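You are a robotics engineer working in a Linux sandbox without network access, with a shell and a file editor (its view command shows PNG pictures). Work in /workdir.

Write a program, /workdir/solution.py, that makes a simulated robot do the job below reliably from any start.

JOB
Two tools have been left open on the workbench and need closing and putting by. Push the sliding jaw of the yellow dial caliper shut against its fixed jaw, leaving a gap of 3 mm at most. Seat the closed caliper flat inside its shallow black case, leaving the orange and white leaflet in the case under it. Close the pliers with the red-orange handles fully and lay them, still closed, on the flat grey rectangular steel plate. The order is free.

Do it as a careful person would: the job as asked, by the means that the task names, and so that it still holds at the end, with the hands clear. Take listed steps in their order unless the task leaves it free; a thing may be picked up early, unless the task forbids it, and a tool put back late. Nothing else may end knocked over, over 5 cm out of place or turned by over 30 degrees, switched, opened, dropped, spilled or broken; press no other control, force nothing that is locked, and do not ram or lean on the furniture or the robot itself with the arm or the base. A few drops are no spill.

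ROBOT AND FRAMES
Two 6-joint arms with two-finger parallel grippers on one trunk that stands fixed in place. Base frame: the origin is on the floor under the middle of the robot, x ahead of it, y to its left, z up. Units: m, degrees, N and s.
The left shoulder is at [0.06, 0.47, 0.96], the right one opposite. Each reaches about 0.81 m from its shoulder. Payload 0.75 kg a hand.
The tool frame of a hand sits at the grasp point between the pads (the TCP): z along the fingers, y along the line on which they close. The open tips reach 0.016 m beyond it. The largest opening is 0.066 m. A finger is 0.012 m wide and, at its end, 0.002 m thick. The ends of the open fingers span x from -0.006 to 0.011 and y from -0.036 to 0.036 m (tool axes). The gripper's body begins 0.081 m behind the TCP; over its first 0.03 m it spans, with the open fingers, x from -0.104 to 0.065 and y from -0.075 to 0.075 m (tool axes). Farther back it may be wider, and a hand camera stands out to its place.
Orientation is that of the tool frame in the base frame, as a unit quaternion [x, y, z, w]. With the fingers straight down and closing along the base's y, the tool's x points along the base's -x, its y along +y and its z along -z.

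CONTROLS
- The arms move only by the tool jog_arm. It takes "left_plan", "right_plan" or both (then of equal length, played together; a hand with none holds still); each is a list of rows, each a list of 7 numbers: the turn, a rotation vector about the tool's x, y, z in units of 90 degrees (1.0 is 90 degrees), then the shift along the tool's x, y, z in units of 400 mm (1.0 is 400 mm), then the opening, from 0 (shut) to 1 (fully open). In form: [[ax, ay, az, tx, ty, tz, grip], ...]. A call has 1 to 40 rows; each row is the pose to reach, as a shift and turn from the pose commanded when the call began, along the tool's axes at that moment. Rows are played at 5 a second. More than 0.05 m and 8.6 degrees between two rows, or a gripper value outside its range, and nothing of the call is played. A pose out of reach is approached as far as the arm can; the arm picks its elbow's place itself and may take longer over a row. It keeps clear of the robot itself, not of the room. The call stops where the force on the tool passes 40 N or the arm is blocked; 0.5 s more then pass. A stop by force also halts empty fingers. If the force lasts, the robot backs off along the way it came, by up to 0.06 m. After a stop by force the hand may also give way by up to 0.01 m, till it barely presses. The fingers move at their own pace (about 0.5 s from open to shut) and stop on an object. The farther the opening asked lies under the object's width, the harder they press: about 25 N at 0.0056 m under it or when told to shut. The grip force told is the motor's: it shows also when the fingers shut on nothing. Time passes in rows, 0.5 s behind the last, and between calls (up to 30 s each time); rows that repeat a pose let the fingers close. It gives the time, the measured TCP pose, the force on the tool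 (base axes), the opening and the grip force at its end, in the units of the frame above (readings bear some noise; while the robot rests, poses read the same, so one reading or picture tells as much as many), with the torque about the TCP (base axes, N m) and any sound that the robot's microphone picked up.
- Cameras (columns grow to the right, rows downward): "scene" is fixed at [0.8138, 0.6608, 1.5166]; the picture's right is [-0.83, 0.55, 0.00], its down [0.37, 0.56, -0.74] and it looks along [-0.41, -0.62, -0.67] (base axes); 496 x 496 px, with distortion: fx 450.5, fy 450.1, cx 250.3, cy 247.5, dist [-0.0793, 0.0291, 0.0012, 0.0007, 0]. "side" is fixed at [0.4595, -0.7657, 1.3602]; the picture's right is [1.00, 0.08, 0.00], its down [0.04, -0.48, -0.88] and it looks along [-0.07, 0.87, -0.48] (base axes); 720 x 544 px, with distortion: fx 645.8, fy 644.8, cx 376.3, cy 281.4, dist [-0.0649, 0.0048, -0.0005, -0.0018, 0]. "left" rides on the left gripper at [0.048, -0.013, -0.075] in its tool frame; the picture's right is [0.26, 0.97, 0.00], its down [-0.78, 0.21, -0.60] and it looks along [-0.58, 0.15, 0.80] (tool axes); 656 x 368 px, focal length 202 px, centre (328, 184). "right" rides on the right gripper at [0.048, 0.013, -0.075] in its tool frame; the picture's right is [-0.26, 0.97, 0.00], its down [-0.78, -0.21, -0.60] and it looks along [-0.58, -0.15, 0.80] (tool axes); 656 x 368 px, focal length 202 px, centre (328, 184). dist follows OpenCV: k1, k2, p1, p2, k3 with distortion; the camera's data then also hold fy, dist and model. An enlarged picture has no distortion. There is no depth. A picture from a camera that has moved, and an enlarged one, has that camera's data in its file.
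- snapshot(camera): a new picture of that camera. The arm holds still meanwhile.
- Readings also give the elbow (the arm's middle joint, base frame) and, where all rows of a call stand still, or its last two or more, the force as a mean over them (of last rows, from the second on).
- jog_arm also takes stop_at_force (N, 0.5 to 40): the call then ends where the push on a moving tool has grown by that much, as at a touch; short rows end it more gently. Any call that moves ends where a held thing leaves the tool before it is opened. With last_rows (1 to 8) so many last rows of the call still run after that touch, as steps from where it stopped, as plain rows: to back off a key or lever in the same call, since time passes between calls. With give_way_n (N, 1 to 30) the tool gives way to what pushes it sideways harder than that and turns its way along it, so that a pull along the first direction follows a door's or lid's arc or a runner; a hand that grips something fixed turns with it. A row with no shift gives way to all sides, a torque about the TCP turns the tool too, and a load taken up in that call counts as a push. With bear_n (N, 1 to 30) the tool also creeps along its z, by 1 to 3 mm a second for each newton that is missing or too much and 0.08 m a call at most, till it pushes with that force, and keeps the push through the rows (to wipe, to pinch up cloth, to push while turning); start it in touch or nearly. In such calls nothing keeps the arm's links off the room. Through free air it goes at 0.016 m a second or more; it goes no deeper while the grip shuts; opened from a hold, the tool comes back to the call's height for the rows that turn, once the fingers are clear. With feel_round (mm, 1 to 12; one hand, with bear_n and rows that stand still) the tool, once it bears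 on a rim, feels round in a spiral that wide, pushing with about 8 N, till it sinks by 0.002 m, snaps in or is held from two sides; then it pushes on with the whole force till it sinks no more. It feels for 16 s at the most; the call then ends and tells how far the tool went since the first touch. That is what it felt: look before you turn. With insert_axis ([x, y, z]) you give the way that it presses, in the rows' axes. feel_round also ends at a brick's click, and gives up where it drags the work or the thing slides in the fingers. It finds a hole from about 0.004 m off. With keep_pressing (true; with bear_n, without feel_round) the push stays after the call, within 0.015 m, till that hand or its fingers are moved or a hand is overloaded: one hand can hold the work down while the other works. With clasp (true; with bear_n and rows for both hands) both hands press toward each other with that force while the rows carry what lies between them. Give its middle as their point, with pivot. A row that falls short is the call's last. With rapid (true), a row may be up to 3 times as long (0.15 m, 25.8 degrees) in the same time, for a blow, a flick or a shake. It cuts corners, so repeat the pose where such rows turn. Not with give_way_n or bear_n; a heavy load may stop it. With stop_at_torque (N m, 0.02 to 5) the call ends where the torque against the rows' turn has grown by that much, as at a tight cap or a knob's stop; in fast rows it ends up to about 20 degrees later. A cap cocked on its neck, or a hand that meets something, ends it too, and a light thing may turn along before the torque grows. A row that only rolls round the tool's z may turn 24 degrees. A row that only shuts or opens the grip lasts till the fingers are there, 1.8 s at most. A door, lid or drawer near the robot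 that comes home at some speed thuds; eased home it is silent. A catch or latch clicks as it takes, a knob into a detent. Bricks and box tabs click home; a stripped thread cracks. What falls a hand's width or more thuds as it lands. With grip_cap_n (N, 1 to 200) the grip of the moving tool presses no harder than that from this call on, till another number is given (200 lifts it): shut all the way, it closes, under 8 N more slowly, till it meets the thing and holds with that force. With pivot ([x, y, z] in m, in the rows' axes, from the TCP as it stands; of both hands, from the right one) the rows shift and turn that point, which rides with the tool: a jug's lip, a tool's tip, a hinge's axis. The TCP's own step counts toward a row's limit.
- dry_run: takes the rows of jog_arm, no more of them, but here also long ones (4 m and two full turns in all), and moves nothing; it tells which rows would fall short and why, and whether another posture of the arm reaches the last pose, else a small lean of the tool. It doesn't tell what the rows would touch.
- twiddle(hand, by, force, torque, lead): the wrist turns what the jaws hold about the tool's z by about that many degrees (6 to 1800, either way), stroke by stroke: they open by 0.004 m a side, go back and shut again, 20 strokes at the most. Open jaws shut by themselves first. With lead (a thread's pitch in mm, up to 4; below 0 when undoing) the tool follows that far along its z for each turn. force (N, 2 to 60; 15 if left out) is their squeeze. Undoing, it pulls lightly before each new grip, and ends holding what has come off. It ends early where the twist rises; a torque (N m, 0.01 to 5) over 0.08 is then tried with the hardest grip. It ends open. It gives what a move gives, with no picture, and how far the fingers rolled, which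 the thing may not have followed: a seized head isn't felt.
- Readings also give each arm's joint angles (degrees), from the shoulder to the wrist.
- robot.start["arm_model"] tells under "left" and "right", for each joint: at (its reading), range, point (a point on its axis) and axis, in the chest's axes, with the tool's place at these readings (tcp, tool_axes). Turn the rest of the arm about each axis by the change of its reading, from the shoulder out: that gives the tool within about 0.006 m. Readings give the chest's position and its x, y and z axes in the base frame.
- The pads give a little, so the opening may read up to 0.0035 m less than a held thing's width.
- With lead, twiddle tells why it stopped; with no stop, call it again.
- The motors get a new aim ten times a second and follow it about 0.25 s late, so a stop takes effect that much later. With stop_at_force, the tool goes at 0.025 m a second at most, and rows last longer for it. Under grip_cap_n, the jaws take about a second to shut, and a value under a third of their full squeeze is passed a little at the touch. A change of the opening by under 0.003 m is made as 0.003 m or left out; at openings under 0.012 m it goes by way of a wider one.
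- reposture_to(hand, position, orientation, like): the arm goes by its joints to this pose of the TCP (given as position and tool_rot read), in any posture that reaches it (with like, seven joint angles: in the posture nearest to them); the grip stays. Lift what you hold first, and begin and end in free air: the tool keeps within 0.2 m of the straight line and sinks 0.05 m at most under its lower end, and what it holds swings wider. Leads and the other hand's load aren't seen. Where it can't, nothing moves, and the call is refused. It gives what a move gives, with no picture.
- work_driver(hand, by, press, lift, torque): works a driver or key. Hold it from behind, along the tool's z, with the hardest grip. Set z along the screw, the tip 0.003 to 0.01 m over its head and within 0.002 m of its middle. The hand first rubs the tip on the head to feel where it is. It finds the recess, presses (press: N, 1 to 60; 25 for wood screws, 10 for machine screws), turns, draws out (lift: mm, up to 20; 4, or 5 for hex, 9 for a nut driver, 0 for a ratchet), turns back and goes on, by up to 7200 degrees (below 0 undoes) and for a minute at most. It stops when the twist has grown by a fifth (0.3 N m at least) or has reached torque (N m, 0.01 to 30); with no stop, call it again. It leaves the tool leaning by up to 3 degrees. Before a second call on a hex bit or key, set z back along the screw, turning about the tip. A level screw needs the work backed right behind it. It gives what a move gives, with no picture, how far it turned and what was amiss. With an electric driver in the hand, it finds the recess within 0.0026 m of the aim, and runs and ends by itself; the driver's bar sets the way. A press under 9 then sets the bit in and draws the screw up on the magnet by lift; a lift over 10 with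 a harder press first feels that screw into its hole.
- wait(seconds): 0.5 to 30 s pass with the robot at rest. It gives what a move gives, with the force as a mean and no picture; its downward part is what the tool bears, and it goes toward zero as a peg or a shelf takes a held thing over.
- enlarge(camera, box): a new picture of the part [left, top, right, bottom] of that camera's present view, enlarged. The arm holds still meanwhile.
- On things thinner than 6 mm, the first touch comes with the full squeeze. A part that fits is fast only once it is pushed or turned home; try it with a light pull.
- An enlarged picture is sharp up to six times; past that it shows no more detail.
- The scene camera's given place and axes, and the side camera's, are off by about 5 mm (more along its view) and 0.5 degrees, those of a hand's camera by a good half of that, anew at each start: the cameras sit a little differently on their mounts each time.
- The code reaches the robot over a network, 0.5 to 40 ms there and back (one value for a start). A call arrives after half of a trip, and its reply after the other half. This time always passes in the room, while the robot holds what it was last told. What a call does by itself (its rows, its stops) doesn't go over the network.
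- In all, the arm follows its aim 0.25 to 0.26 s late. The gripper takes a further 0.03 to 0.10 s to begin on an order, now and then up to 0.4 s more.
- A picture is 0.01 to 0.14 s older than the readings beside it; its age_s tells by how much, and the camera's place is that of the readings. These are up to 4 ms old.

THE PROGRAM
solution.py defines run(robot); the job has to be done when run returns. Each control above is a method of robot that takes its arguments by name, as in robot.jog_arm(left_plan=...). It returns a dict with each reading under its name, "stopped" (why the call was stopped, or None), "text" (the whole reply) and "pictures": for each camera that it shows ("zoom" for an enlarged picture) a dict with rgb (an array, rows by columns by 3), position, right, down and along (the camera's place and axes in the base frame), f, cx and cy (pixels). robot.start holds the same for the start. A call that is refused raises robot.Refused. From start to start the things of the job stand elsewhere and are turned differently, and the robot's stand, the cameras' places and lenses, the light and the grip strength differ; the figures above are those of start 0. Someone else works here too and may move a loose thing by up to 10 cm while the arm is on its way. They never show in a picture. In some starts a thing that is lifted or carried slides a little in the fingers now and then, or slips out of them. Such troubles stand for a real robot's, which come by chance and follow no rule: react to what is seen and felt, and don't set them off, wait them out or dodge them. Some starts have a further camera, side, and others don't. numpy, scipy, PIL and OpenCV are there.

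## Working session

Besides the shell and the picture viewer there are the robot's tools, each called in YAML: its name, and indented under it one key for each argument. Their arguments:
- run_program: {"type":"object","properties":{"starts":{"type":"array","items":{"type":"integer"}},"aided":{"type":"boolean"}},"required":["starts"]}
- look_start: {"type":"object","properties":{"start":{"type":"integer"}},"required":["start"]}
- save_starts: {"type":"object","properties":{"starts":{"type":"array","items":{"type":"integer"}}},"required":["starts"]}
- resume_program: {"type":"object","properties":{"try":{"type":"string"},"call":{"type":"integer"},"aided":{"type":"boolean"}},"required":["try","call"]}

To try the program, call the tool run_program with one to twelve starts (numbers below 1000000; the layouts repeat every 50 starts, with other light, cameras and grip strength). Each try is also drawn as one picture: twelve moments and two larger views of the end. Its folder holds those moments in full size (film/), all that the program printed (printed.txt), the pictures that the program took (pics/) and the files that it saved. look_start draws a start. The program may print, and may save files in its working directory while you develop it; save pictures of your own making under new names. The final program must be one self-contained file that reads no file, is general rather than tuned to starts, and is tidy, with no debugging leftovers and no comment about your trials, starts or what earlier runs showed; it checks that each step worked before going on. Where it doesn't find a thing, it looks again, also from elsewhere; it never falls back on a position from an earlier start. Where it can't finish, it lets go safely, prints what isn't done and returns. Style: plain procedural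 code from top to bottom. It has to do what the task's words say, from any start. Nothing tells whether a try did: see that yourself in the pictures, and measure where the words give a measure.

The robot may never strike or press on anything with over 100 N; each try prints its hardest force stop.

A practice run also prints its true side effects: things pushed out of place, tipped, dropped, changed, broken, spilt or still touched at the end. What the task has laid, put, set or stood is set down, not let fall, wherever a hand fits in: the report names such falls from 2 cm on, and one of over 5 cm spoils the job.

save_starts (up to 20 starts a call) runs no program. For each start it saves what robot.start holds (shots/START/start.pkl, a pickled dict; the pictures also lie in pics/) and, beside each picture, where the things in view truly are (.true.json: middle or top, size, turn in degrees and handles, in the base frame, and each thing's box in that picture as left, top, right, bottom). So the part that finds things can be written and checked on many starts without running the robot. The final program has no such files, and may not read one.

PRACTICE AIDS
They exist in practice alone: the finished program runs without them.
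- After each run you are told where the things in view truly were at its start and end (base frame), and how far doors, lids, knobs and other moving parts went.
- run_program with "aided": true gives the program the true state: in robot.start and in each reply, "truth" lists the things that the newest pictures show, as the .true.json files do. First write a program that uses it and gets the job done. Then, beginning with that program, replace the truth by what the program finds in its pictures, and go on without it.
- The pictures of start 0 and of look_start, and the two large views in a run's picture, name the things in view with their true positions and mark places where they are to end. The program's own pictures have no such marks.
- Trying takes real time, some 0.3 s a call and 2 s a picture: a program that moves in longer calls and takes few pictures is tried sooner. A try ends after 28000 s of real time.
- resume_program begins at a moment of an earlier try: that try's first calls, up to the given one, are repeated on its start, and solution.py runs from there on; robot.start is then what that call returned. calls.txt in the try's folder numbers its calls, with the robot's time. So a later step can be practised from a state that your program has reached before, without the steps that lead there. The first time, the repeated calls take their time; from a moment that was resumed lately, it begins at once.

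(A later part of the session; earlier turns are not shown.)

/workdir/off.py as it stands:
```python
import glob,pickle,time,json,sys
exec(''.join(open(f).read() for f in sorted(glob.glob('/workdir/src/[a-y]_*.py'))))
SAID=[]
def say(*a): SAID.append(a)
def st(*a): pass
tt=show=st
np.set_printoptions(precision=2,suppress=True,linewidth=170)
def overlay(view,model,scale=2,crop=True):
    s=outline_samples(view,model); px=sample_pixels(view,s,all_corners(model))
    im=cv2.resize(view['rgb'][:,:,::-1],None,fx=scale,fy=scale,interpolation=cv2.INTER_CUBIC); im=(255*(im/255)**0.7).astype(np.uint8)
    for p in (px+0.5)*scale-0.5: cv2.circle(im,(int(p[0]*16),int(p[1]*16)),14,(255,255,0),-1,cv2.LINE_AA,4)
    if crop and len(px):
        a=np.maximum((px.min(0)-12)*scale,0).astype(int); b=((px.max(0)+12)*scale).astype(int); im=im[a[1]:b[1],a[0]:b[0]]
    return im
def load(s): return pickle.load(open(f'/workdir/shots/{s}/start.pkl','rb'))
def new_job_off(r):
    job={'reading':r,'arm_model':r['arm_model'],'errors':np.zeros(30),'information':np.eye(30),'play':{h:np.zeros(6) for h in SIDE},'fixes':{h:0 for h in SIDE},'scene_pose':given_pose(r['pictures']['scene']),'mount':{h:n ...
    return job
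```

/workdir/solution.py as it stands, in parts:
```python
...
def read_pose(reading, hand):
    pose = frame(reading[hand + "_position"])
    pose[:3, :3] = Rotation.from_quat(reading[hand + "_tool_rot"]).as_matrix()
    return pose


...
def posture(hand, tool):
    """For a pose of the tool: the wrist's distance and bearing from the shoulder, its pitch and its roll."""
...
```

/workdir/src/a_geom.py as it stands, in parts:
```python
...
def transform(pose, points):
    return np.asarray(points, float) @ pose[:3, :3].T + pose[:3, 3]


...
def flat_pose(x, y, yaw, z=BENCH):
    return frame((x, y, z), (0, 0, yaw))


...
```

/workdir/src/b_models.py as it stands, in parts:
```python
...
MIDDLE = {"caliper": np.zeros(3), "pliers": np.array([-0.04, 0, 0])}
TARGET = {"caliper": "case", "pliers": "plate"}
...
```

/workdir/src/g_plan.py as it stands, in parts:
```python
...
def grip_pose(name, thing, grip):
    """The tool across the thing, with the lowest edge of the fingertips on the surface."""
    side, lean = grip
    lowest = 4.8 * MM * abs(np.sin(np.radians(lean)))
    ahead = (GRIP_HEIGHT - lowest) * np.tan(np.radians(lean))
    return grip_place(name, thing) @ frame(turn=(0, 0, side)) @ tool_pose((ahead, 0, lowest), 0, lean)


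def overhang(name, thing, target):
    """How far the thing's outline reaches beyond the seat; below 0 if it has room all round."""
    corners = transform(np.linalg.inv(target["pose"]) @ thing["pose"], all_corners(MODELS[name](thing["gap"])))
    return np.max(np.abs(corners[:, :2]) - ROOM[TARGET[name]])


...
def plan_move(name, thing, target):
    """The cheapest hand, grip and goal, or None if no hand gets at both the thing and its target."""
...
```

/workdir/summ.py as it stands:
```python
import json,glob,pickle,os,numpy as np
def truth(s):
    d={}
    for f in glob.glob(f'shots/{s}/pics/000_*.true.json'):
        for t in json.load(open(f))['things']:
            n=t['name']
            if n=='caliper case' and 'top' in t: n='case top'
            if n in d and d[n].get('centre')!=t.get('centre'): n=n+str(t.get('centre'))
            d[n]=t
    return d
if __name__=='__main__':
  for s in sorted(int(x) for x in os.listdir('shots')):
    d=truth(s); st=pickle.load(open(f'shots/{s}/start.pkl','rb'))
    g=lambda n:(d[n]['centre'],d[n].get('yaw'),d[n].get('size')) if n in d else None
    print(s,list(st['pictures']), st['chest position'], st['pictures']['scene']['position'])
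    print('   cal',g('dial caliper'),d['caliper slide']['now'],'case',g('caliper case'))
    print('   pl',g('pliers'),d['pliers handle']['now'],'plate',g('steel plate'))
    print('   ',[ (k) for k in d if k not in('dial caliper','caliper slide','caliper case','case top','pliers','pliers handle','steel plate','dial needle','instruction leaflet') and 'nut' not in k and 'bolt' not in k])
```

```bash
cd /workdir && cat src/h_work.py src/z_dbg.py src/z_log.py; cat rs.py
```

```text
# ---------------------------------------------------------------- handling the two tools
# A load is a thing in the fingers: its name and gap, and the tool's pose in its frame as it was gripped
# ("grip") and as last seen ("hold").

GRIP_WIDTH = {"caliper": (0.028, 0.043), "pliers": (0.024, 0.060)}      # the opening that is read in a proper grip
PLIERS_WAIST = 0.0385                           # a wider grip is on the tips of the guards, where the pliers swing
SHUT = {"caliper": 1.5 * MM, "pliers": 1.5}     # the widest gap that counts as shut
OVERHANG = {"caliper": 1.5 * MM, "pliers": 0.035}                       # the most that may seem to lie beyond the seat
CARRY_HEIGHT = 0.072                            # clears the other tools on the bench


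def is_loaded(job, hand):
    return job["opening"][hand] == 0 and job["reading"][hand + "_opening"] > 3 * MM


def carried(job, hand, load):
    return {"pose": true_tool(job, hand) @ np.linalg.inv(load["hold"]), "gap": load["gap"]}


def fault_of(job, name, thing):
    """What is amiss with a thing that lies like this, in words, or None."""
    if thing["gap"] > SHUT[name]:
        return f"the {name}: not shut"
    if name not in job["laid"] or overhang(name, thing, job["seen"][TARGET[name]]) > OVERHANG[name]:
        return f"the {name}: not set down on the {TARGET[name]}"
    return None


def look_closely(job, hand, name, guess):
    """A lying thing as seen from the hand, or None if it isn't near the guess."""
    views = [look_by_hand(job, hand)]
    thing = fit_thing(views, name, levelled(job, name, guess), 8 * MM)
    if thing["share"] < GOOD or not is_sure(name, thing):
        say('doubt', name, show(thing))
        thing = fit_lying(job, views + scene_views(job, [guess["pose"][:3, 3]]), name, guess)
    say('close', name, show(thing)); tt(job, name)
    return thing if is_sure(name, thing) else None


def look_at_load(job, hand, load):
    """Update how the load lies in the fingers. Returns the views, with the load counted as hiding part of them."""
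    name = load["name"]
    views = [look_by_hand(job, hand)]
    views += scene_views(job, [transform(carried(job, hand, load)["pose"], MIDDLE[name])], 0.15)
    thing = fit_loosely(views, name, carried(job, hand, load))
    say('held', name, show(thing)); tt(job, name)
    if is_sure(name, thing):
        load.update(hold=np.linalg.inv(thing["pose"]) @ true_tool(job, hand), gap=thing["gap"])
    solids = [solid for _, solid in placed(MODELS[name](thing["gap"]), thing["pose"])]
    return [dict(view, hidden=view["hidden"] + solids) for view in views]


def follow_target(job, name, views):
    """Update where the case or the plate is, also if it has been moved. Tells whether it is in sight."""
    before = job["seen"][name]
    target = fit_thing(views, name, before, 2.5 * MM)
    say('target', show(target)); tt(job, name)
    if target["share"] < 0.45:
        elsewhere = likeliest(job, views + overview(job), name)
        elsewhere = fit_thing(views + scene_views(job, [elsewhere["pose"][:3, 3]], 0.15), name, elsewhere, 2.5 * MM)
        say('elsewhere', show(elsewhere))
        if elsewhere["share"] > target["share"] + 0.2:
            target = elsewhere
            if target["pose"][:, 0] @ before["pose"][:, 0] < 0:
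                target["pose"] = displaced(target["pose"], turn=(0, 0, 180))
    if is_sure(name, target):
        job["seen"][name] = target
    return target["share"] > 0.2


def approach(job, hand, name, thing, grip):
    """Bring the open hand close over the thing, looking at it on the way. Returns it as last seen, or None."""
    on_bench = thing["pose"][2, 3] < BENCH + 2 * MM
    job["opening"][hand] = FULL_OPENING if name == "pliers" else 0.054 if on_bench else 0.049
    for height in (0.08, 0.028):
        if thing:
            go_to(job, hand, raised(grip_pose(name, thing, grip), height)); st(job, hand, 'hover')
            thing = look_closely(job, hand, name, thing)
    return thing


def take(job, hand, name, thing, grip):
    """Come down round the thing, feel for the surface under it and grip it. Tells whether it is properly held."""
    down = grip_pose(name, thing, grip)
    surface = sink(job, hand, down, (-3 if thing.get("propped") else -10) * MM); st(job, hand, 'touched', down)
    if surface > 6 * MM:
        return False
    pressing = job["aim"][hand]
    # The dial is gripped with the fingertips clear of the bench, so that pressing down then loads the caliper alone.
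    for _ in range(12 if name == "caliper" and not thing.get("propped") else 0):
        if height_over(job, hand, down) < surface + 2.8 * MM:
            steer_to(job, hand, raised(down, surface + 5 * MM), gain=0.5); st(job, hand, '  up', down)
    set_opening(job, hand, 0.0, 5); st(job, hand, 'gripped', down)
    command(job, hand, pressing, 4 * MM)
    return GRIP_WIDTH[name][0] < job["reading"][hand + "_opening"] < GRIP_WIDTH[name][1]


def let_go(job, hand):
    """Open the fingers a little and draw them up."""
    if job["opening"][hand] == 0:
        set_opening(job, hand, np.clip(job["reading"][hand + "_opening"] + 0.012, 0.048, FULL_OPENING), 4); st(job, hand, 'opened')
    rise_to(job, hand, height_of(job, hand) + 0.025, 5 * MM); st(job, hand, 'risen')


def slide_shut(job, hand, caliper):
    """Push the gripped dial toward the fixed jaw, pressing the caliper down. Returns it as then seen, or None."""
    for _ in range(3):
        gap, along = caliper["gap"], caliper["pose"][:3, 0]
        if gap < 0.6 * MM or caliper.get("propped"):
            break
        shift_by(job, hand, -along * (gap + 6 * MM), 5 * MM); st(job, hand, 'slid')
        left_over = along @ (tips_of(true_tool(job, hand)) - grip_place("caliper", dict(caliper, gap=0))[:3, 3])
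        caliper = look_closely(job, hand, "caliper", dict(caliper, gap=max(left_over, 0)))
        if caliper is None or caliper["gap"] > gap - MM and left_over < gap - 4 * MM:
            break
    # The command has run ahead of the hand, which would spring forward once it comes free.
    shift_by(job, hand, (read_pose(job["reading"], hand) - job["aim"][hand])[:3, 3] * (1, 1, 0), 5 * MM); st(job, hand, 'relaxed')
    return caliper


def squeeze_shut(job, hand, pliers, grip):
    """Squeeze the handles, anew if need be, till the pliers are shut and held by their waist. Returns them, or None."""
    for _ in range(3):
        if not take(job, hand, "pliers", pliers, grip):
            break
        # The pliers creep toward their nose as the handles come together.
        guess = {"pose": pliers["pose"] @ frame((pliers["gap"] * 0.35 * MM, 0, 0)), "gap": 0.0}
        pliers = look_closely(job, hand, "pliers", guess)
        if pliers is None or pliers["gap"] < SHUT["pliers"] and job["reading"][hand + "_opening"] < PLIERS_WAIST:
            return pliers
        set_opening(job, hand, FULL_OPENING, 4)
        let_go(job, hand)
        pliers = look_closely(job, hand, "pliers", pliers)
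        if pliers is None:
            break
    return None


def carry_over(job, hand, load, target):
    """Lift the load and carry it, in short legs that keep its height, till the tool is over `target`."""
    start = true_tool(job, hand)
    if np.hypot(*difference(start, target)[0][:2]) < 0.025 and abs(yaw_change(hand, start, target)) < 15:
        height = max(tips_of(target)[2] - BENCH + 0.03, height_of(job, hand))
    else:
        rise_to(job, hand, CARRY_HEIGHT, 0.01); st(job, hand, 'lifted')
        if is_loaded(job, hand):
            look_at_load(job, hand, load)
        thing = carried(job, hand, load)
        lowest = transform(thing["pose"], all_corners(MODELS[load["name"]](thing["gap"])))[:, 2].min()
        height = CARRY_HEIGHT + max(tips_of(true_tool(job, hand))[2] - lowest - 8 * MM, 0)
    rise_to(job, hand, height, 0.01)
    for pose in poses_between(hand, true_tool(job, hand), raised(target, BENCH + height - tips_of(target)[2]), 0.07, 40):
        if is_loaded(job, hand):
            steer_to(job, hand, within_reach(hand, pose), 0.02); st(job, hand, 'carry', pose)


def tool_for(job, load, goal):
    """The tool's pose that has the load at `goal`, which is given in the frame of its target.

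    The tool keeps its slant: a load that has tipped in the fingers is levelled again by the surface."""
    shift, turn = difference(load["grip"], load["hold"])
    return job["seen"][TARGET[load["name"]]]["pose"] @ goal @ nudged(load["grip"], shift, (0, 0, turn[2]))


def lay_down(job, hand, load, goal):
    """Carry the load to its target and lower it, looking on the way down. Tells whether it rests there properly."""
    name = load["name"]
    for _ in range(4):
        carry_over(job, hand, load, tool_for(job, load, goal))
        for down_to in (0.026, -0.01):
            if not is_loaded(job, hand) or not follow_target(job, TARGET[name], look_at_load(job, hand, load)):
                return False
            tool = tool_for(job, load, goal)
            if strain(hand, tool) > COST_LIMIT:
                return False
            if np.hypot(*difference(true_tool(job, hand), tool)[0][:2]) > 0.025:
                break
            sink(job, hand, tool, down_to); st(job, hand, 'sunk', tool)
        else:
            follow_target(job, TARGET[name], look_at_load(job, hand, load))
            beyond = overhang(name, carried(job, hand, load), job["seen"][TARGET[name]])
            say('overhang', beyond * 1000)
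            if is_loaded(job, hand) and beyond < OVERHANG[name] - 2.5 * MM:
                return True
    return False


def shut_and_move(job, name, thing, plan):
    """With the hand over the thing: shut it, lay it on its target, or else back where it lay, and let go."""
    hand = plan["hand"]
    if name == "caliper":
        thing = slide_shut(job, hand, thing) if take(job, hand, name, thing, plan["grip"]) else None
    else:
        thing = squeeze_shut(job, hand, thing, plan["grip"])
    if thing is None:
        let_go(job, hand)
        return
    job["laid"].pop(name, None)
    home = true_tool(job, hand)
    grip = np.linalg.inv(thing["pose"]) @ home
    load = {"name": name, "gap": thing["gap"], "grip": grip, "hold": grip}
    if lay_down(job, hand, load, np.linalg.inv(job["seen"][TARGET[name]]["pose"]) @ plan["goal"]):
        thing = carried(job, hand, load)
        if name == "caliper" and thing["gap"] > SHUT[name]:
            thing = slide_shut(job, hand, thing) or thing
        let_go(job, hand)
        job["seen"][name] = job["laid"][name] = look_closely(job, hand, name, thing) or thing
        return
    say('NOT LAID', is_loaded(job, hand), job['reading']['stopped'])
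    if is_loaded(job, hand):
        carry_over(job, hand, load, home)
        sink(job, hand, home)
    let_go(job, hand)


def put_by(job, name):
    """One attempt at a thing. It is left alone if it turns out, from close by, to lie as it should."""
    plan = plan_move(name, job["seen"][name], job["seen"][TARGET[name]])
    if plan is None:
        return
    say('plan', plan['cost'], plan['hand'], plan['grip'], show({'pose': plan['goal'], 'gap': 0}))
    thing = approach(job, plan["hand"], name, job["seen"][name], plan["grip"])
    if thing and fault_of(job, name, thing):
        shut_and_move(job, name, thing, plan)
    elif thing:
        job["laid"][name] = thing
    park(job, plan["hand"])


# ---------------------------------------------------------------- the job

def inspect(job, name, wide_views):
    """Find a thing and its target. Returns what is amiss, or None, and whether both were found."""
    for sought in (TARGET[name], name):
        if find(job, sought, wide_views) is None:
            return f"the {sought} wasn't found", False
    thing, laid = job["seen"][name], job["laid"].get(name)
    if laid and alike(laid, thing, name):
        thing = laid
    say('state', name, overhang(name, thing, job["seen"][TARGET[name]]) * 1000, thing['gap'], fault_of(job, name, thing))
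    return fault_of(job, name, thing), True


def work(job):
    """Look, and put by whatever needs it, till a last look finds nothing to do. Returns the faults that are left."""
    attempts = dict.fromkeys(TARGET, 0)
    while True:
        wide_views, faults = overview(job), []
        for name in TARGET:
            fault, found = inspect(job, name, wide_views)
            if fault and attempts[name] < 6:
                attempts[name] += 1 if found else 3
                if found:
                    put_by(job, name)
                break
            faults += [fault] if fault else []
        else:
            return faults


def run(robot):
    job = new_job(robot)
    try:
        calibrate(job)
        faults = work(job)
    except robot.Refused as refusal:
        faults = [f"the work was broken off: {refusal}"]
        for hand in SIDE:
            if is_loaded(job, hand):
                sink(job, hand, raised(true_tool(job, hand), -height_of(job, hand)))
            let_go(job, hand)
            park(job, hand)
    for fault in faults:
        print("Not done:", fault)
    if not faults:
        print("Done: the caliper lies shut in its case and the pliers lie shut on the plate.")


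TRUE={'caliper':'dial caliper','case':'caliper case','plate':'steel plate','pliers':'pliers'}
def tr(job,name):
    return [t for t in job['robot'].truth if t['name']==name and 'centre' in t][0]
def f1(a): return '['+' '.join(f'{x:.1f}' for x in a)+']'
def st(job,hand,tag,target=None):
    r=job['reading']; t=true_tool(job,hand)
    e='' if target is None else 'err '+f1(difference(target,t)[0]*1000)+f1(difference(target,t)[1])
    say(f"{len(job['robot'].log)-1:3d} {tag:8s}",f1((tips_of(t)-(0,0,BENCH))*1000),e,'lag',f1((job['aim'][hand]-read_pose(r,hand))[:3,3]*1000),'F',np.round(r[hand+'_wrist_force']).astype(int),f"open {r[hand+'_opening']*1000:.1f}",'q',np.round(r[hand+'_joint angles'][3:]).astype(int),r['stopped'] or '')
def tt(job,name):
    try:
        c=tr(job,TRUE[name]); g={'caliper':'caliper slide','pliers':'pliers handle'}.get(name)
        say('        truth',c['centre'] if name!='pliers' else tr(job,g)['pivot'],c['yaw'],c['tilt'],tr(job,g)['now'] if g else '')
    except Exception: pass
def show(c):
    e=Rotation.from_matrix(c['pose'][:3,:3]).as_euler('ZYX',degrees=True)
    return f1((c['pose'][:3,3]-(0,0,BENCH))*1000)+f1(e)+f" gap {c['gap']*(1000 if abs(c['gap'])<0.14 else 1):.1f} share {c.get('share',0):.2f} len {c.get('length',0):.2f}{' PROPPED' if c.get('propped') else ''}"
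import pickle, traceback
class Logger:
    def __init__(s, robot):
        s.robot=robot; s.start=robot.start; s.Refused=robot.Refused; s.log=[('start',{},robot.start)]; s.truth=robot.start.get('truth')
    def __getattr__(s,name):
        def f(**k):
            try: r=getattr(s.robot,name)(**k)
            except s.robot.Refused as e:
                s.log.append((name,k,str(e))); raise
            s.log.append((name,k,r))
            if r.get('truth'): s.truth=r['truth']
            return r
        return f
NOTES=[]
def say(*a):
    NOTES.append(' '.join(np.array2string(x,precision=2,suppress_small=True) if isinstance(x,np.ndarray) else (f'{x:.3g}' if isinstance(x,float) else str(x)) for x in a))
_run=run
def run(robot):
    L=Logger(robot)
    try: _run(L)
    except Exception: say(traceback.format_exc()); print('EXCEPTION',traceback.format_exc()[-600:])
    finally:
        if 'Replay' not in type(robot).__name__:
            pickle.dump(L.log,open('log.pkl','wb')); open('notes.txt','w').write('\n'.join(NOTES)+'\n')
"""rs.py RUNPREFIX: short summary of aided runs"""
import sys,glob,pickle,numpy as np,re
for run in sorted(r for p in sys.argv[1:] for r in glob.glob(f'runs/{p}*')):
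    L=pickle.load(open(run+'/log.pkl','rb')); N=open(run+'/notes.txt').read().split('\n')
    first={};last={};F=0
    for n,a,r in L:
        if isinstance(r,str): print('  REFUSED',r[:200]); continue
        for t in r.get('truth') or []:
            if 'centre' in t and 'yaw' in t and 'nut' not in t['name'] and 'bolt' not in t['name']:
                first.setdefault(t['name'],t); last[t['name']]=t
        if r.get('stopped'): print('  stop',r['stopped'][:150])
    mv=[f"{k} {np.linalg.norm(np.subtract(first[k]['centre'],last[k]['centre']))*1000:.0f}mm {last[k]['yaw']-first[k]['yaw']:.0f}d" for k in first if k not in('pliers','dial caliper') and np.linalg.norm(np.subtract(first[k]['centre'],last[k]['centre']))>0.0025]
    cnt=lambda w:sum(l.startswith(w) for l in N)
    tilt=[int(N[i+1].split()[-2]) for i,l in enumerate(N) if l.startswith('held') and N[i+1].strip().startswith('truth')]
    print(run[5:],len(L),'plans',[' '.join(l.split()[1:5]) for l in N if l.startswith('plan')],'doubt',cnt('doubt'),'else',cnt('elsewhere'),'notlaid',cnt('NOT LAID'),'grips',[re.search(r'open (\S+)',l)[1] for l in N if 'gripped' in l],'tilt',max(tilt+[0]),'over',[l.split()[1] for l in N if l.startswith('overhang')],'moved',mv)
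```

```bash
cd /workdir && ls runs | tail -12; for r in runs/012*_17* runs/012*_0*; do echo $r; grep -n -B14 -A8 -i "force\|blocked" $r/notes.txt | cut -c1-200 | head -60; done
```

```text
010_start2
010_start3
011_start0
011_start17
011_start22
011_start7
012_start0
012_start17
012_start19
012_start22
012_start34
012_start7
runs/012*_17*
runs/012*_0*grep: runs/012*_17*/notes.txt: No such file or directory
grep: runs/012*_0*/notes.txt: No such file or directory
```

```bash
cd /workdir && for r in runs/012_start17 runs/012_start0; do echo $r; grep -B14 -A8 -i "force\|blocked" $r/notes.txt | cut -c1-200 | head -50; done
```

```text
runs/012_start17
        truth [0.411, 0.139, 0.866] -106 0 -0
206 lifted   [417.0 185.1 72.0]  lag [-0.2 -2.5 24.6] F [  0   2 -12] open 36.1 q [ 62 -34 105 123] 
held pliers [403.0 136.3 67.3][-106.1 1.3 -2.7] gap 96.6 share 0.85 len 0.35
        truth [0.408, 0.14, 0.934] -106 2 -0
210 carry    [474.0 205.9 74.7] err [-0.0 -0.8 2.1][-0.9 1.1 0.1] lag [-0.6 -1.7 21.4] F [ 17 -20  -2] open 36.1 q [ 70 -40  89 107] 
211 carry    [530.5 228.0 69.8] err [0.0 -0.4 -2.7][-0.8 1.0 0.1] lag [-0.9 -1.6 23.4] F [ 17 -17  -3] open 36.1 q [ 78 -44  70  93] 
212 carry    [585.2 248.7 69.6] err [-1.8 -1.5 -2.8][-0.6 0.7 -0.1] lag [0.7 -0.4 25.4] F [ 18 -14  -4] open 36.1 q [ 82 -44  50  74] 
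213 carry    [641.1 272.8 87.2] err [-2.4 0.9 15.0][-1.5 -0.4 -0.1] lag [3.2 -2.1 9.7] F [-17   7  -3] open 36.1 q [ 80 -28  35  41] 
214 carry    [702.1 291.4 74.4] err [2.0 -2.3 2.3][-0.7 -0.1 -0.5] lag [1.2 -1.0 7.1] F [-25   6  -5] open 36.1 q [65  6 34 -8] 
215 carry    [759.0 314.4 67.7] err [2.4 -1.0 -4.3][-0.3 1.1 0.6] lag [-0.3 -0.4 11.6] F [-14   1   0] open 35.7 q [ 15  22  64 -32] 
held pliers [720.7 343.9 63.0][143.6 0.9 4.3] gap 0.7 share 0.68 len 0.67
        truth [0.72, 0.346, 0.93] 145 3 -0
target [750.0 324.9 -0.0][86.2 0.0 -0.0] gap 0.0 share 0.56 len 0.54
        truth [0.751, 0.327, 0.863] -95 0 
219 sunk     [753.5 320.2 16.5] err [-2.1 -0.4 2.3][0.3 4.2 -1.7] lag [0.0 0.0 0.0] F [-35   4  -3] open 35.7 q [ 26  22  57 -34] stopped in row 2 (left hand): the force on the tool passed its limit a
held pliers [713.9 347.9 9.2][145.7 1.6 0.1] gap 0.5 share 0.85 len 0.70
        truth [0.717, 0.349, 0.877] 146 1 -0
target [752.5 322.9 -0.0][82.8 0.0 -0.0] gap 0.0 share 0.44 len 0.59
        truth [0.751, 0.327, 0.863] -95 0 
   cand plate 0.317 [714.7 125.7 -0.0][105.2 -0.0 -0.0] gap 0.0 share 0.18 len 1.29
   cand plate 0.315 [730.9 228.3 0.0][65.9 0.0 -0.0] gap 0.0 share 0.17 len 1.28
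   cand plate 0.312 [727.8 128.2 -0.0][92.8 -0.0 -0.0] gap 0.0 share 0.20 len 1.30
   cand plate 0.303 [714.8 131.7 -0.0][42.9 0.0 -0.0] gap 0.0 share 0.16 len 1.40
runs/012_start0
135 lifted   [419.6 173.4 68.9]  lag [0.4 -1.3 16.3] F [ -1   2 -12] open 35.2 q [ 96 -42  68 101] 
held pliers [459.0 190.5 64.9][23.4 1.1 0.1] gap -0.3 share 0.93 len 0.57
        truth [0.456, 0.188, 0.931] 24 3 -0
139 carry    [471.7 192.3 71.9] err [-4.5 1.0 2.5][0.6 0.8 1.1] lag [3.7 -2.4 13.1] F [-3  0 -7] open 35.2 q [ 96 -42  59  89] 
140 carry    [530.7 206.5 81.0] err [-2.0 -2.5 11.1][-0.4 0.1 -0.5] lag [4.2 -0.6 1.3] F [-14  10  -2] open 35.2 q [ 93 -40  46  73] 
141 carry    [587.7 227.3 68.1] err [-1.5 0.6 -2.4][0.7 0.8 0.2] lag [4.6 -1.1 2.1] F [-16   8  -2] open 35.2 q [ 87 -32  38  54] 
142 carry    [643.3 246.8 66.4] err [-2.4 2.4 -4.6][1.1 0.8 0.4] lag [6.3 -2.0 4.6] F [-18   8  -2] open 35.2 q [ 78 -15  34  28] 
143 carry    [705.5 262.2 68.9] err [3.2 0.0 -2.6][0.1 0.7 1.1] lag [2.8 -0.0 4.1] F [-27   8  -4] open 35.2 q [59  5 40  1] 
144 carry    [762.6 282.3 70.1] err [3.8 2.4 -1.9][0.3 0.7 2.0] lag [0.4 0.1 2.7] F [-3  0  1] open 35.2 q [ 16  15  62 -14] 
held pliers [800.3 262.7 63.0][-25.2 2.2 -2.0] gap -0.5 share 0.94 len 0.33
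        truth [0.798, 0.263, 0.931] -26 1 -0
target [760.1 276.9 -0.0][92.0 -0.0 0.0] gap 0.0 share 0.48 len 0.51
        truth [0.756, 0.279, 0.863] 93 0 
148   sink   [758.9 279.6 37.0] err [-0.7 -0.2 27.7][0.8 2.4 0.4] lag [1.1 0.1 27.0] F [30 -6  0] open 35.2 q [ 23  18  57 -18] 
149 sunk     [756.8 278.8 23.9] err [-2.8 -1.1 14.6][0.6 2.1 -0.3] lag [0.0 0.0 0.0] F [-8  2 -1] open 35.2 q [ 30  19  53 -20] stopped in row 2 (left hand): the force on the tool passed its limit at 
held pliers [793.5 259.1 18.1][-28.3 3.1 -2.3] gap -0.4 share 0.96 len 0.31
        truth [0.792, 0.26, 0.886] -29 2 -0
target [758.3 282.8 -0.0][91.7 -0.0 0.0] gap 0.0 share 0.37 len 0.53
        truth [0.756, 0.279, 0.863] 93 0 
   cand plate 0.382 [709.0 81.8 0.0][54.4 -0.0 0.0] gap 0.0 share 0.18 len 1.23
   cand plate 0.364 [718.3 73.5 0.0][107.8 -0.0 -0.0] gap 0.0 share 0.15 len 1.05
   cand plate 0.352 [729.8 86.6 0.0][86.8 -0.0 0.0] gap 0.0 share 0.26 len 1.05
   cand plate 0.339 [726.7 78.7 0.0][131.8 -0.0 -0.0] gap 0.0 share 0.12 len 1.10
```

```bash
cd /workdir && cat > t_calls.py <<'E'
import sys,pickle,numpy as np
sys.path.insert(0,'.')
from solution import *
L=pickle.load(open(sys.argv[1]+'/log.pkl','rb'))
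for i in range(int(sys.argv[2]),int(sys.argv[3])+1):
    n,a,r=L[i]
    if n!='jog_arm' and n!='wait': continue
    for h in ('left','right'):
        if h+'_plan' in a or n=='wait' and h==sys.argv[4]:
            p=read_pose(r,h)
            rows=np.array(a.get(h+'_plan',[[0]*7]))
            print(i,n,len(rows),'last',np.round(rows[-1][:3]*90,1),np.round(rows[-1][3:6]*400,1),'pos',np.round(p[:3,3]*1000,1),'span %.4f'%posture(h,p)[0],'F',r[h+'_wrist_force'],'q',r[h+'_joint angles'],r['stopped'] or '')
E
python t_calls.py runs/012_start17 213 232 left; echo; python t_calls.py runs/012_start0 142 162 left
```

```text
213 jog_arm 4 last [12.6 -0.4 13. ] [-47.5   7.1  41.4] pos [636.6 275.8 962.3] span 0.5014 F [-16.6, 7.2, -3.0] q [23.6, 27.9, 0.0, 79.5, -27.5, 34.7, 41.2] 
214 jog_arm 4 last [11.8  0.7 13.8] [-32.4  24.   51.8] pos [698.1 297.9 949.9] span 0.5409 F [-24.9, 5.8, -5.2] q [14.2, 37.9, 0.0, 64.6, 5.5, 34.4, -7.7] 
215 jog_arm 3 last [11.9  0.4 13. ] [-30.6  42.6  32.5] pos [755.4 323.5 943.1] span 0.6051 F [-13.6, 1.3, -0.3] q [6.5, 64.5, 0.0, 14.9, 21.7, 64.2, -32.0] 
216 wait 1 last [0 0 0] [0 0 0] pos [756.  322.9 946.2] span 0.6055 F [-9.5, -0.7, 0.0] q [6.5, 64.7, 0.0, 14.0, 21.8, 64.4, -32.1] 
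219 jog_arm 2 last [-1.8 -0.2 -0.9] [8.7 0.8 4.2] pos [752.  326.6 891.1] span 0.6004 F [-34.6, 4.3, -2.9] q [6.5, 63.1, 0.0, 26.3, 22.3, 57.4, -34.4] stopped in row 2 (left hand): the force on the tool passed its limit at 49 N (the readings are from after the stop); the commanded pose is now the measured one
220 wait 1 last [0 0 0] [0 0 0] pos [752.2 326.4 891. ] span 0.6008 F [-32.9, 3.2, -2.5] q [6.5, 63.5, 0.0, 25.5, 22.2, 57.8, -34.3] 
226 jog_arm 1 last [-1.3 -2.5  0.6] [0.5 0.7 2.9] pos [755.5 325.7 886.6] span 0.5943 F [30.0, -2.8, 6.3] q [6.5, 60.6, 0.0, 33.4, 24.7, 50.3, -37.5] 
227 jog_arm 1 last [-0.6 -0.5  0.5] [ 2.  -0.1  1.2] pos [755.5 325.7 886.8] span 0.5912 F [28.9, -2.2, 5.5] q [6.6, 59.3, 0.0, 36.3, 25.3, 47.8, -38.5] 
228 jog_arm 1 last [-0.   0.   0.1] [ 1.6 -0.1  1.5] pos [755.4 325.7 886.9] span 0.5894 F [31.5, -2.2, 7.5] q [6.7, 58.7, 0.0, 37.6, 25.2, 46.6, -38.8] 
229 jog_arm 1 last [0.1 0.1 0.1] [ 1.6 -0.   1.5] pos [755.4 325.8 886.8] span 0.5892 F [6.2, -0.6, 5.1] q [6.7, 58.6, 0.0, 37.9, 25.3, 46.3, -38.9] 
230 jog_arm 1 last [0.1 0.1 0.1] [ 1.6 -0.1  1.5] pos [755.4 325.7 886.9] span 0.5892 F [9.7, -0.1, 6.2] q [6.7, 58.6, 0.0, 37.8, 25.2, 46.4, -39.0] 
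231 jog_arm 1 last [0.1 0.1 0. ] [ 1.6 -0.   1.5] pos [755.3 325.6 886.9] span 0.5892 F [-16.3, 0.7, 4.4] q [6.8, 58.5, 0.0, 37.9, 25.3, 46.3, -39.2] 
232 jog_arm 1 last [ 0.   0.1 -0. ] [ 1.6 -0.   1.5] pos [755.2 325.5 886.9] span 0.5896 F [-27.9, 2.8, 4.4] q [6.7, 58.7, 0.0, 37.6, 25.2, 46.6, -39.2] 

142 jog_arm 4 last [ 6.5 -0.4  5.9] [-47.5  15.5  34.8] pos [635.2 259.2 939. ] span 0.5069 F [-18.1, 7.7, -2.0] q [22.8, 30.6, 0.0, 77.6, -14.9, 34.3, 27.6] 
143 jog_arm 4 last [ 6.9 -0.3  5.8] [-47.7  22.6  32.2] pos [697.9 274.1 944.4] span 0.5541 F [-26.7, 7.7, -4.2] q [16.2, 41.0, 0.0, 58.8, 4.8, 39.7, 0.9] 
144 jog_arm 3 last [6.7 0.1 6.9] [-39.2  31.8  26.8] pos [754.2 293.  948.8] span 0.6051 F [-3.0, 0.2, 1.1] q [10.6, 63.6, 0.0, 15.5, 15.1, 61.7, -13.9] 
145 wait 1 last [0 0 0] [0 0 0] pos [753.7 293.2 945.5] span 0.6049 F [4.6, -1.6, 2.7] q [10.6, 63.6, 0.0, 15.9, 15.3, 61.6, -14.3] 
148 jog_arm 2 last [ 1.2 -0.5  1.2] [7.3 0.  5.7] pos [751.7 292.9 915.4] span 0.6024 F [29.6, -6.1, -0.4] q [10.3, 62.5, 0.0, 23.3, 17.6, 57.3, -18.0] 
149 jog_arm 2 last [ 0.1 -1.7  0.4] [6.3 1.2 6.7] pos [750.2 292.7 902.4] span 0.5978 F [-8.4, 2.1, -1.1] q [10.2, 60.7, 0.0, 29.6, 19.3, 52.8, -20.5] stopped in row 2 (left hand): the force on the tool passed its limit at 40 N (the readings are from after the stop); the commanded pose is now the measured one
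150 wait 1 last [0 0 0] [0 0 0] pos [750.1 292.8 902.1] span 0.5977 F [5.1, -1.4, 1.0] q [10.2, 60.7, 0.0, 29.7, 19.3, 52.8, -20.5] 
156 jog_arm 1 last [-0.5 -1.6 -0. ] [-0.3  1.6  1.6] pos [750.8 293.4 891.8] span 0.5956 F [25.9, -4.2, 0.8] q [10.2, 60.5, 0.0, 32.2, 19.8, 50.1, -21.3] 
157 jog_arm 1 last [-0.4 -1.4 -0.1] [0.7 1.5 2.4] pos [752.4 294.1 886. ] span 0.5915 F [34.0, -6.0, 0.1] q [10.1, 59.4, 0.0, 36.0, 20.9, 46.0, -22.8] 
158 jog_arm 1 last [-0.3 -0.3 -0.2] [1.1 1.  1.9] pos [753.3 294.3 886.1] span 0.5904 F [35.5, -4.9, 1.7] q [10.2, 59.2, 0.0, 36.8, 21.1, 44.9, -22.9] 
159 jog_arm 1 last [-0.  0. -0.] [1.5 0.4 1.6] pos [753.5 294.5 886.1] span 0.5905 F [-13.0, 1.9, -3.8] q [10.2, 59.2, 0.0, 36.8, 20.9, 44.9, -22.7] 
160 jog_arm 1 last [-0.  0. -0.] [1.5 0.3 1.5] pos [754.  294.7 885.5] span 0.5901 F [33.2, -6.1, 3.1] q [10.2, 59.1, 0.0, 37.1, 21.0, 44.4, -22.8] 
161 jog_arm 1 last [ 0.   0.1 -0. ] [1.6 0.3 1.5] pos [754.  294.8 885.5] span 0.5897 F [33.2, -6.4, 3.9] q [10.2, 58.8, 0.0, 37.7, 21.2, 43.8, -23.1] 
162 jog_arm 1 last [-0.   0.1 -0. ] [1.6 0.3 1.5] pos [754.1 294.7 885.6] span 0.5899 F [7.7, -1.1, 1.6] q [10.2, 58.8, 0.0, 37.7, 21.2, 43.8, -23.1] 
```

```bash
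cd /workdir && cat t_plan.py; ls shots | wc -l; ls shots | tr '\n' ' '; grep -h '^plan' runs/012*/notes.txt
```

```text
from off import *
from summ import truth
rng=np.random.default_rng(0)
def things(T):
    f=lambda t:flat_pose(*t['centre'][:2],t['yaw'])
    d={'caliper':{'pose':f(T['dial caliper']),'gap':0.06},'pliers':{'pose':flat_pose(*T['pliers handle']['pivot'][:2],T['pliers']['yaw']-15),'gap':30},'plate':{'pose':f(T['steel plate']),'gap':0}}
    if 'caliper case' in T: d['case']={'pose':f(T['caliper case']),'gap':0}
    return d
def desc(n,th,tg):
    p=plan_move(n,th,goals_on(n,tg))
    if p['cost']>1e8: return p,'none'
    g={'pose':p['goal'],'gap':0}
    sp=[posture(p['hand'],grip_pose(n,x,p['grip']))[0] for x in (th,dict(th,gap=0),g)]
    return p,f"{p['cost']:5.1f} {p['hand'][0]} {p['grip']} span {max(sp[:2]):.3f} {sp[2]:.3f} over {overhang(n,g,tg)*1000:.0f} "+(str(np.round(posture(p['hand'],grip_pose(n,th,p['grip']))[2:]))+f' camx {grip_pose(n,th,p["grip"])[0,0]:.2f}' if n=='pliers' else '')
if __name__=='__main__':
  for s in range(40):
    d=things(truth(s)); line=f'{s:2d}'; t=time.time()
    for n in ['pliers']:
        if TARGET[n] in d: line+=' | '+desc(n,d[n],d[TARGET[n]])[1]
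    print(line,f'{time.time()-t:.1f}s')
40
0 1 10 11 12 13 14 15 16 17 18 19 2 20 21 22 23 24 25 26 27 28 29 3 30 31 32 33 34 35 36 37 38 39 4 5 6 7 8 9 plan 0.491 right (0, 5) [549.3 -165.6 4.5][89.3 -0.0 0.0] gap 0.0 share 0.00 len 0.00
plan 4.35 left (0, 42) [797.3 260.7 6.0][-27.5 0.0 0.0] gap 0.0 share 0.00 len 0.00
plan 1.49 right (180, 15) [541.3 -122.2 4.5][89.5 0.0 -0.0] gap 0.0 share 0.00 len 0.00
plan 1.53 right (180, 35) [535.6 -122.5 4.5][-90.4 -0.0 0.0] gap 0.0 share 0.00 len 0.00
plan 4.4 left (180, 42) [714.1 345.3 6.0][145.0 0.0 0.0] gap 0.0 share 0.00 len 0.00
plan 1.23 right (180, 15) [556.2 -162.8 4.5][90.2 -0.0 -0.0] gap 0.0 share 0.00 len 0.00
plan 2.06 left (0, 33) [784.7 322.6 6.0][-13.4 0.0 -0.0] gap 0.0 share 0.00 len 0.00
plan 0.074 right (0, 10) [499.0 -173.6 4.5][90.5 -0.0 -0.0] gap 0.0 share 0.00 len 0.00
plan 1.74 left (0, 36) [721.7 233.5 6.0][-51.8 0.0 0.0] gap 0.0 share 0.00 len 0.00
plan 0.106 right (0, 10) [455.9 -254.1 4.5][80.0 -0.0 -0.0] gap 0.0 share 0.00 len 0.00
plan 1.03 left (0, 24) [677.5 209.4 6.0][-57.3 0.0 0.0] gap 0.0 share 0.00 len 0.00
plan 1.21 right (0, 35) [547.8 -173.0 4.5][89.6 0.0 -0.0] gap 0.0 share 0.00 len 0.00
plan 0.16 right (0, 15) [548.0 -173.8 4.5][89.6 0.0 -0.0] gap 0.0 share 0.00 len 0.00
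plan 1.84 left (180, 42) [700.5 305.8 6.0][168.0 0.0 0.0] gap 0.0 share 0.00 len 0.00
```

```bash
cd /workdir && cat > t_plan.py <<'E'
from off import *
from summ import truth
def things(T):
    f=lambda t:flat_pose(*t['centre'][:2],t['yaw'])
    d={'caliper':{'pose':f(T['dial caliper']),'gap':0.06},'pliers':{'pose':flat_pose(*T['pliers handle']['pivot'][:2],T['pliers']['yaw']-15),'gap':30},'plate':{'pose':f(T['steel plate']),'gap':0}}
    if 'caliper case' in T: d['case']={'pose':f(T['caliper case']),'gap':0}
    return d
def desc(n,th,tg):
    p=plan_move(n,th,tg)
    if p is None: return p,'none'
    g={'pose':p['goal'],'gap':0}
    sp=[posture(p['hand'],grip_pose(n,x,p['grip']))[0] for x in (th,dict(th,gap=0),g)]
    mid=transform(np.linalg.inv(tg['pose'])@p['goal'],MIDDLE[n])[:2]*1000
    return p,f"{p['cost']:4.1f} {p['hand'][0]} {p['grip']} sp {max(sp[:2]):.3f} {sp[2]:.3f}"+(f" ov {overhang(n,g,tg)*1000:.0f} mid {mid[0]:.0f},{mid[1]:.0f} x {tg['pose'][0,3]:.2f} y {tg['pose'][1,3]:.2f}" if n=='pliers' else '')
if __name__=='__main__':
  for s in range(40):
    d=things(truth(s)); line=f'{s:2d}'
    for n in ['caliper','pliers']:
        if TARGET[n] in d: line+=' | '+desc(n,d[n],d[TARGET[n]])[1]
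    print(line)
E
python t_plan.py
```

```text
 0 |  0.5 r (0, 5) sp 0.529 0.533 |  4.0 l (0, 42) sp 0.428 0.592 ov 11 mid 10,-0 x 0.76 y 0.28
 1 |  0.6 r (180, 5) sp 0.531 0.546 |  2.4 l (0, 33) sp 0.510 0.588 ov -3 mid -0,-0 x 0.74 y 0.29
 2 |  0.1 r (180, 15) sp 0.446 0.534 |  3.6 l (0, 42) sp 0.543 0.589 ov 8 mid -0,0 x 0.70 y 0.23
 3 |  0.3 r (0, 10) sp 0.486 0.481 |  2.6 l (180, 39) sp 0.287 0.590 ov -4 mid 0,-10 x 0.71 y 0.27
 4 |  0.4 r (180, 20) sp 0.429 0.550 |  1.5 l (180, 33) sp 0.488 0.576 ov -4 mid 0,-10 x 0.68 y 0.27
 5 |  0.4 r (0, 10) sp 0.503 0.504 |  0.6 l (0, 24) sp 0.424 0.550 ov -3 mid 0,0 x 0.68 y 0.37
 6 |  0.4 r (180, 5) sp 0.528 0.529 |  1.0 l (180, 27) sp 0.399 0.568 ov -6 mid -0,0 x 0.67 y 0.34
 7 |  1.8 l (180, 39) sp 0.329 0.579 ov -4 mid -0,-0 x 0.74 y 0.30
 8 |  0.1 r (180, 10) sp 0.483 0.534 |  0.5 l (180, 24) sp 0.362 0.551 ov -6 mid -0,-0 x 0.63 y 0.27
 9 |  0.4 r (180, 20) sp 0.482 0.550 |  1.0 l (0, 27) sp 0.466 0.577 ov -6 mid 0,0 x 0.66 y 0.29
10 |  0.6 r (180, 10) sp 0.530 0.554 |  1.6 l (0, 39) sp 0.397 0.567 ov -3 mid -0,-0 x 0.73 y 0.27
11 |  0.3 r (180, 20) sp 0.413 0.550 |  0.8 l (180, 27) sp 0.394 0.566 ov -6 mid -0,0 x 0.68 y 0.29
12 |  0.0 r (0, 10) sp 0.449 0.438 |  0.7 l (0, 18) sp 0.288 0.570 ov -6 mid 0,-0 x 0.64 y 0.29
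13 |  0.9 r (0, 15) sp 0.539 0.553 |  1.0 l (180, 30) sp 0.334 0.562 ov -3 mid 0,0 x 0.68 y 0.28
14 |  0.3 r (180, 20) sp 0.423 0.541 |  1.0 l (0, 27) sp 0.364 0.573 ov -6 mid 0,-0 x 0.67 y 0.31
15 |  0.5 r (0, 10) sp 0.528 0.546 |  1.5 l (180, 36) sp 0.523 0.574 ov -3 mid -0,0 x 0.73 y 0.36
16 |  0.1 r (180, 10) sp 0.422 0.534 |  0.7 l (180, 24) sp 0.446 0.556 ov -6 mid -0,-0 x 0.64 y 0.26
17 |  1.7 r (180, 35) sp 0.500 0.587 |  4.5 l (180, 42) sp 0.535 0.590 ov 17 mid 0,-0 x 0.75 y 0.33
18 |  0.3 r (0, 10) sp 0.446 0.508 |  1.1 l (0, 27) sp 0.390 0.570 ov -6 mid -0,-0 x 0.66 y 0.27
19 |  0.9 r (180, 15) sp 0.553 0.562 |  2.0 l (0, 33) sp 0.332 0.584 ov -3 mid 0,0 x 0.74 y 0.32
20 |  0.3 r (180, 10) sp 0.496 0.501 |  0.9 l (0, 27) sp 0.308 0.570 ov -6 mid -0,0 x 0.66 y 0.32
21 |  0.1 r (180, 15) sp 0.488 0.534 |  2.5 l (0, 36) sp 0.330 0.587 ov -1 mid -0,0 x 0.70 y 0.24
22 |  0.1 r (0, 15) sp 0.522 0.473 |  1.7 l (0, 36) sp 0.310 0.580 ov -6 mid -0,-0 x 0.70 y 0.28
23 |  0.4 r (0, 10) sp 0.525 0.526 |  4.1 l (0, 42) sp 0.339 0.590 ov 14 mid -0,0 x 0.74 y 0.27
24 |  0.3 r (180, 10) sp 0.433 0.512 |  2.8 l (0, 36) sp 0.362 0.588 ov 3 mid -0,0 x 0.69 y 0.28
25 |  0.5 r (180, 10) sp 0.536 0.539 |  0.6 l (180, 24) sp 0.371 0.558 ov -3 mid 0,0 x 0.67 y 0.36
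26 |  0.0 r (180, 10) sp 0.423 0.521 |  2.7 l (0, 39) sp 0.305 0.590 ov -1 mid 0,0 x 0.71 y 0.24
27 |  0.1 r (180, 15) sp 0.470 0.534 |  1.1 l (0, 30) sp 0.423 0.566 ov -3 mid 0,-0 x 0.69 y 0.26
28 |  1.7 r (180, 35) sp 0.513 0.587 |  1.8 l (0, 36) sp 0.453 0.579 ov -6 mid 0,-0 x 0.71 y 0.32
29 |  0.4 r (180, 10) sp 0.442 0.512 |  1.5 l (180, 30) sp 0.352 0.580 ov -4 mid -0,-10 x 0.67 y 0.27
30 |  0.4 r (0, 5) sp 0.518 0.513 |  0.9 l (0, 24) sp 0.406 0.568 ov -6 mid -0,0 x 0.67 y 0.34
31 |  0.0 r (0, 10) sp 0.496 0.404 |  0.6 l (0, 21) sp 0.317 0.553 ov -6 mid 0,-0 x 0.63 y 0.28
32 |  0.4 r (0, 5) sp 0.522 0.513 |  1.1 l (180, 30) sp 0.349 0.571 ov -6 mid 0,-0 x 0.68 y 0.33
33 |  0.1 r (180, 15) sp 0.394 0.534 |  5.1 l (180, 30) sp 0.252 0.591 ov 17 mid 30,20 x 0.71 y 0.23
34 |  1.0 l (0, 24) sp 0.313 0.579 ov -6 mid 0,-0 x 0.66 y 0.24
35 |  0.2 r (0, 15) sp 0.525 0.538 |  1.6 l (0, 30) sp 0.366 0.587 ov -1 mid -0,0 x 0.70 y 0.31
36 |  0.8 r (180, 25) sp 0.520 0.567 |  2.3 l (180, 36) sp 0.326 0.592 ov -1 mid 0,-0 x 0.69 y 0.34
37 |  1.1 l (0, 27) sp 0.416 0.572 ov -6 mid 0,-0 x 0.67 y 0.35
38 |  0.3 r (180, 20) sp 0.399 0.541 |  0.8 l (0, 21) sp 0.356 0.565 ov -6 mid 0,-0 x 0.64 y 0.34
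39 |  0.1 r (180, 10) sp 0.401 0.534 |  0.3 l (0, 18) sp 0.415 0.533 ov -6 mid 0,0 x 0.62 y 0.32
```

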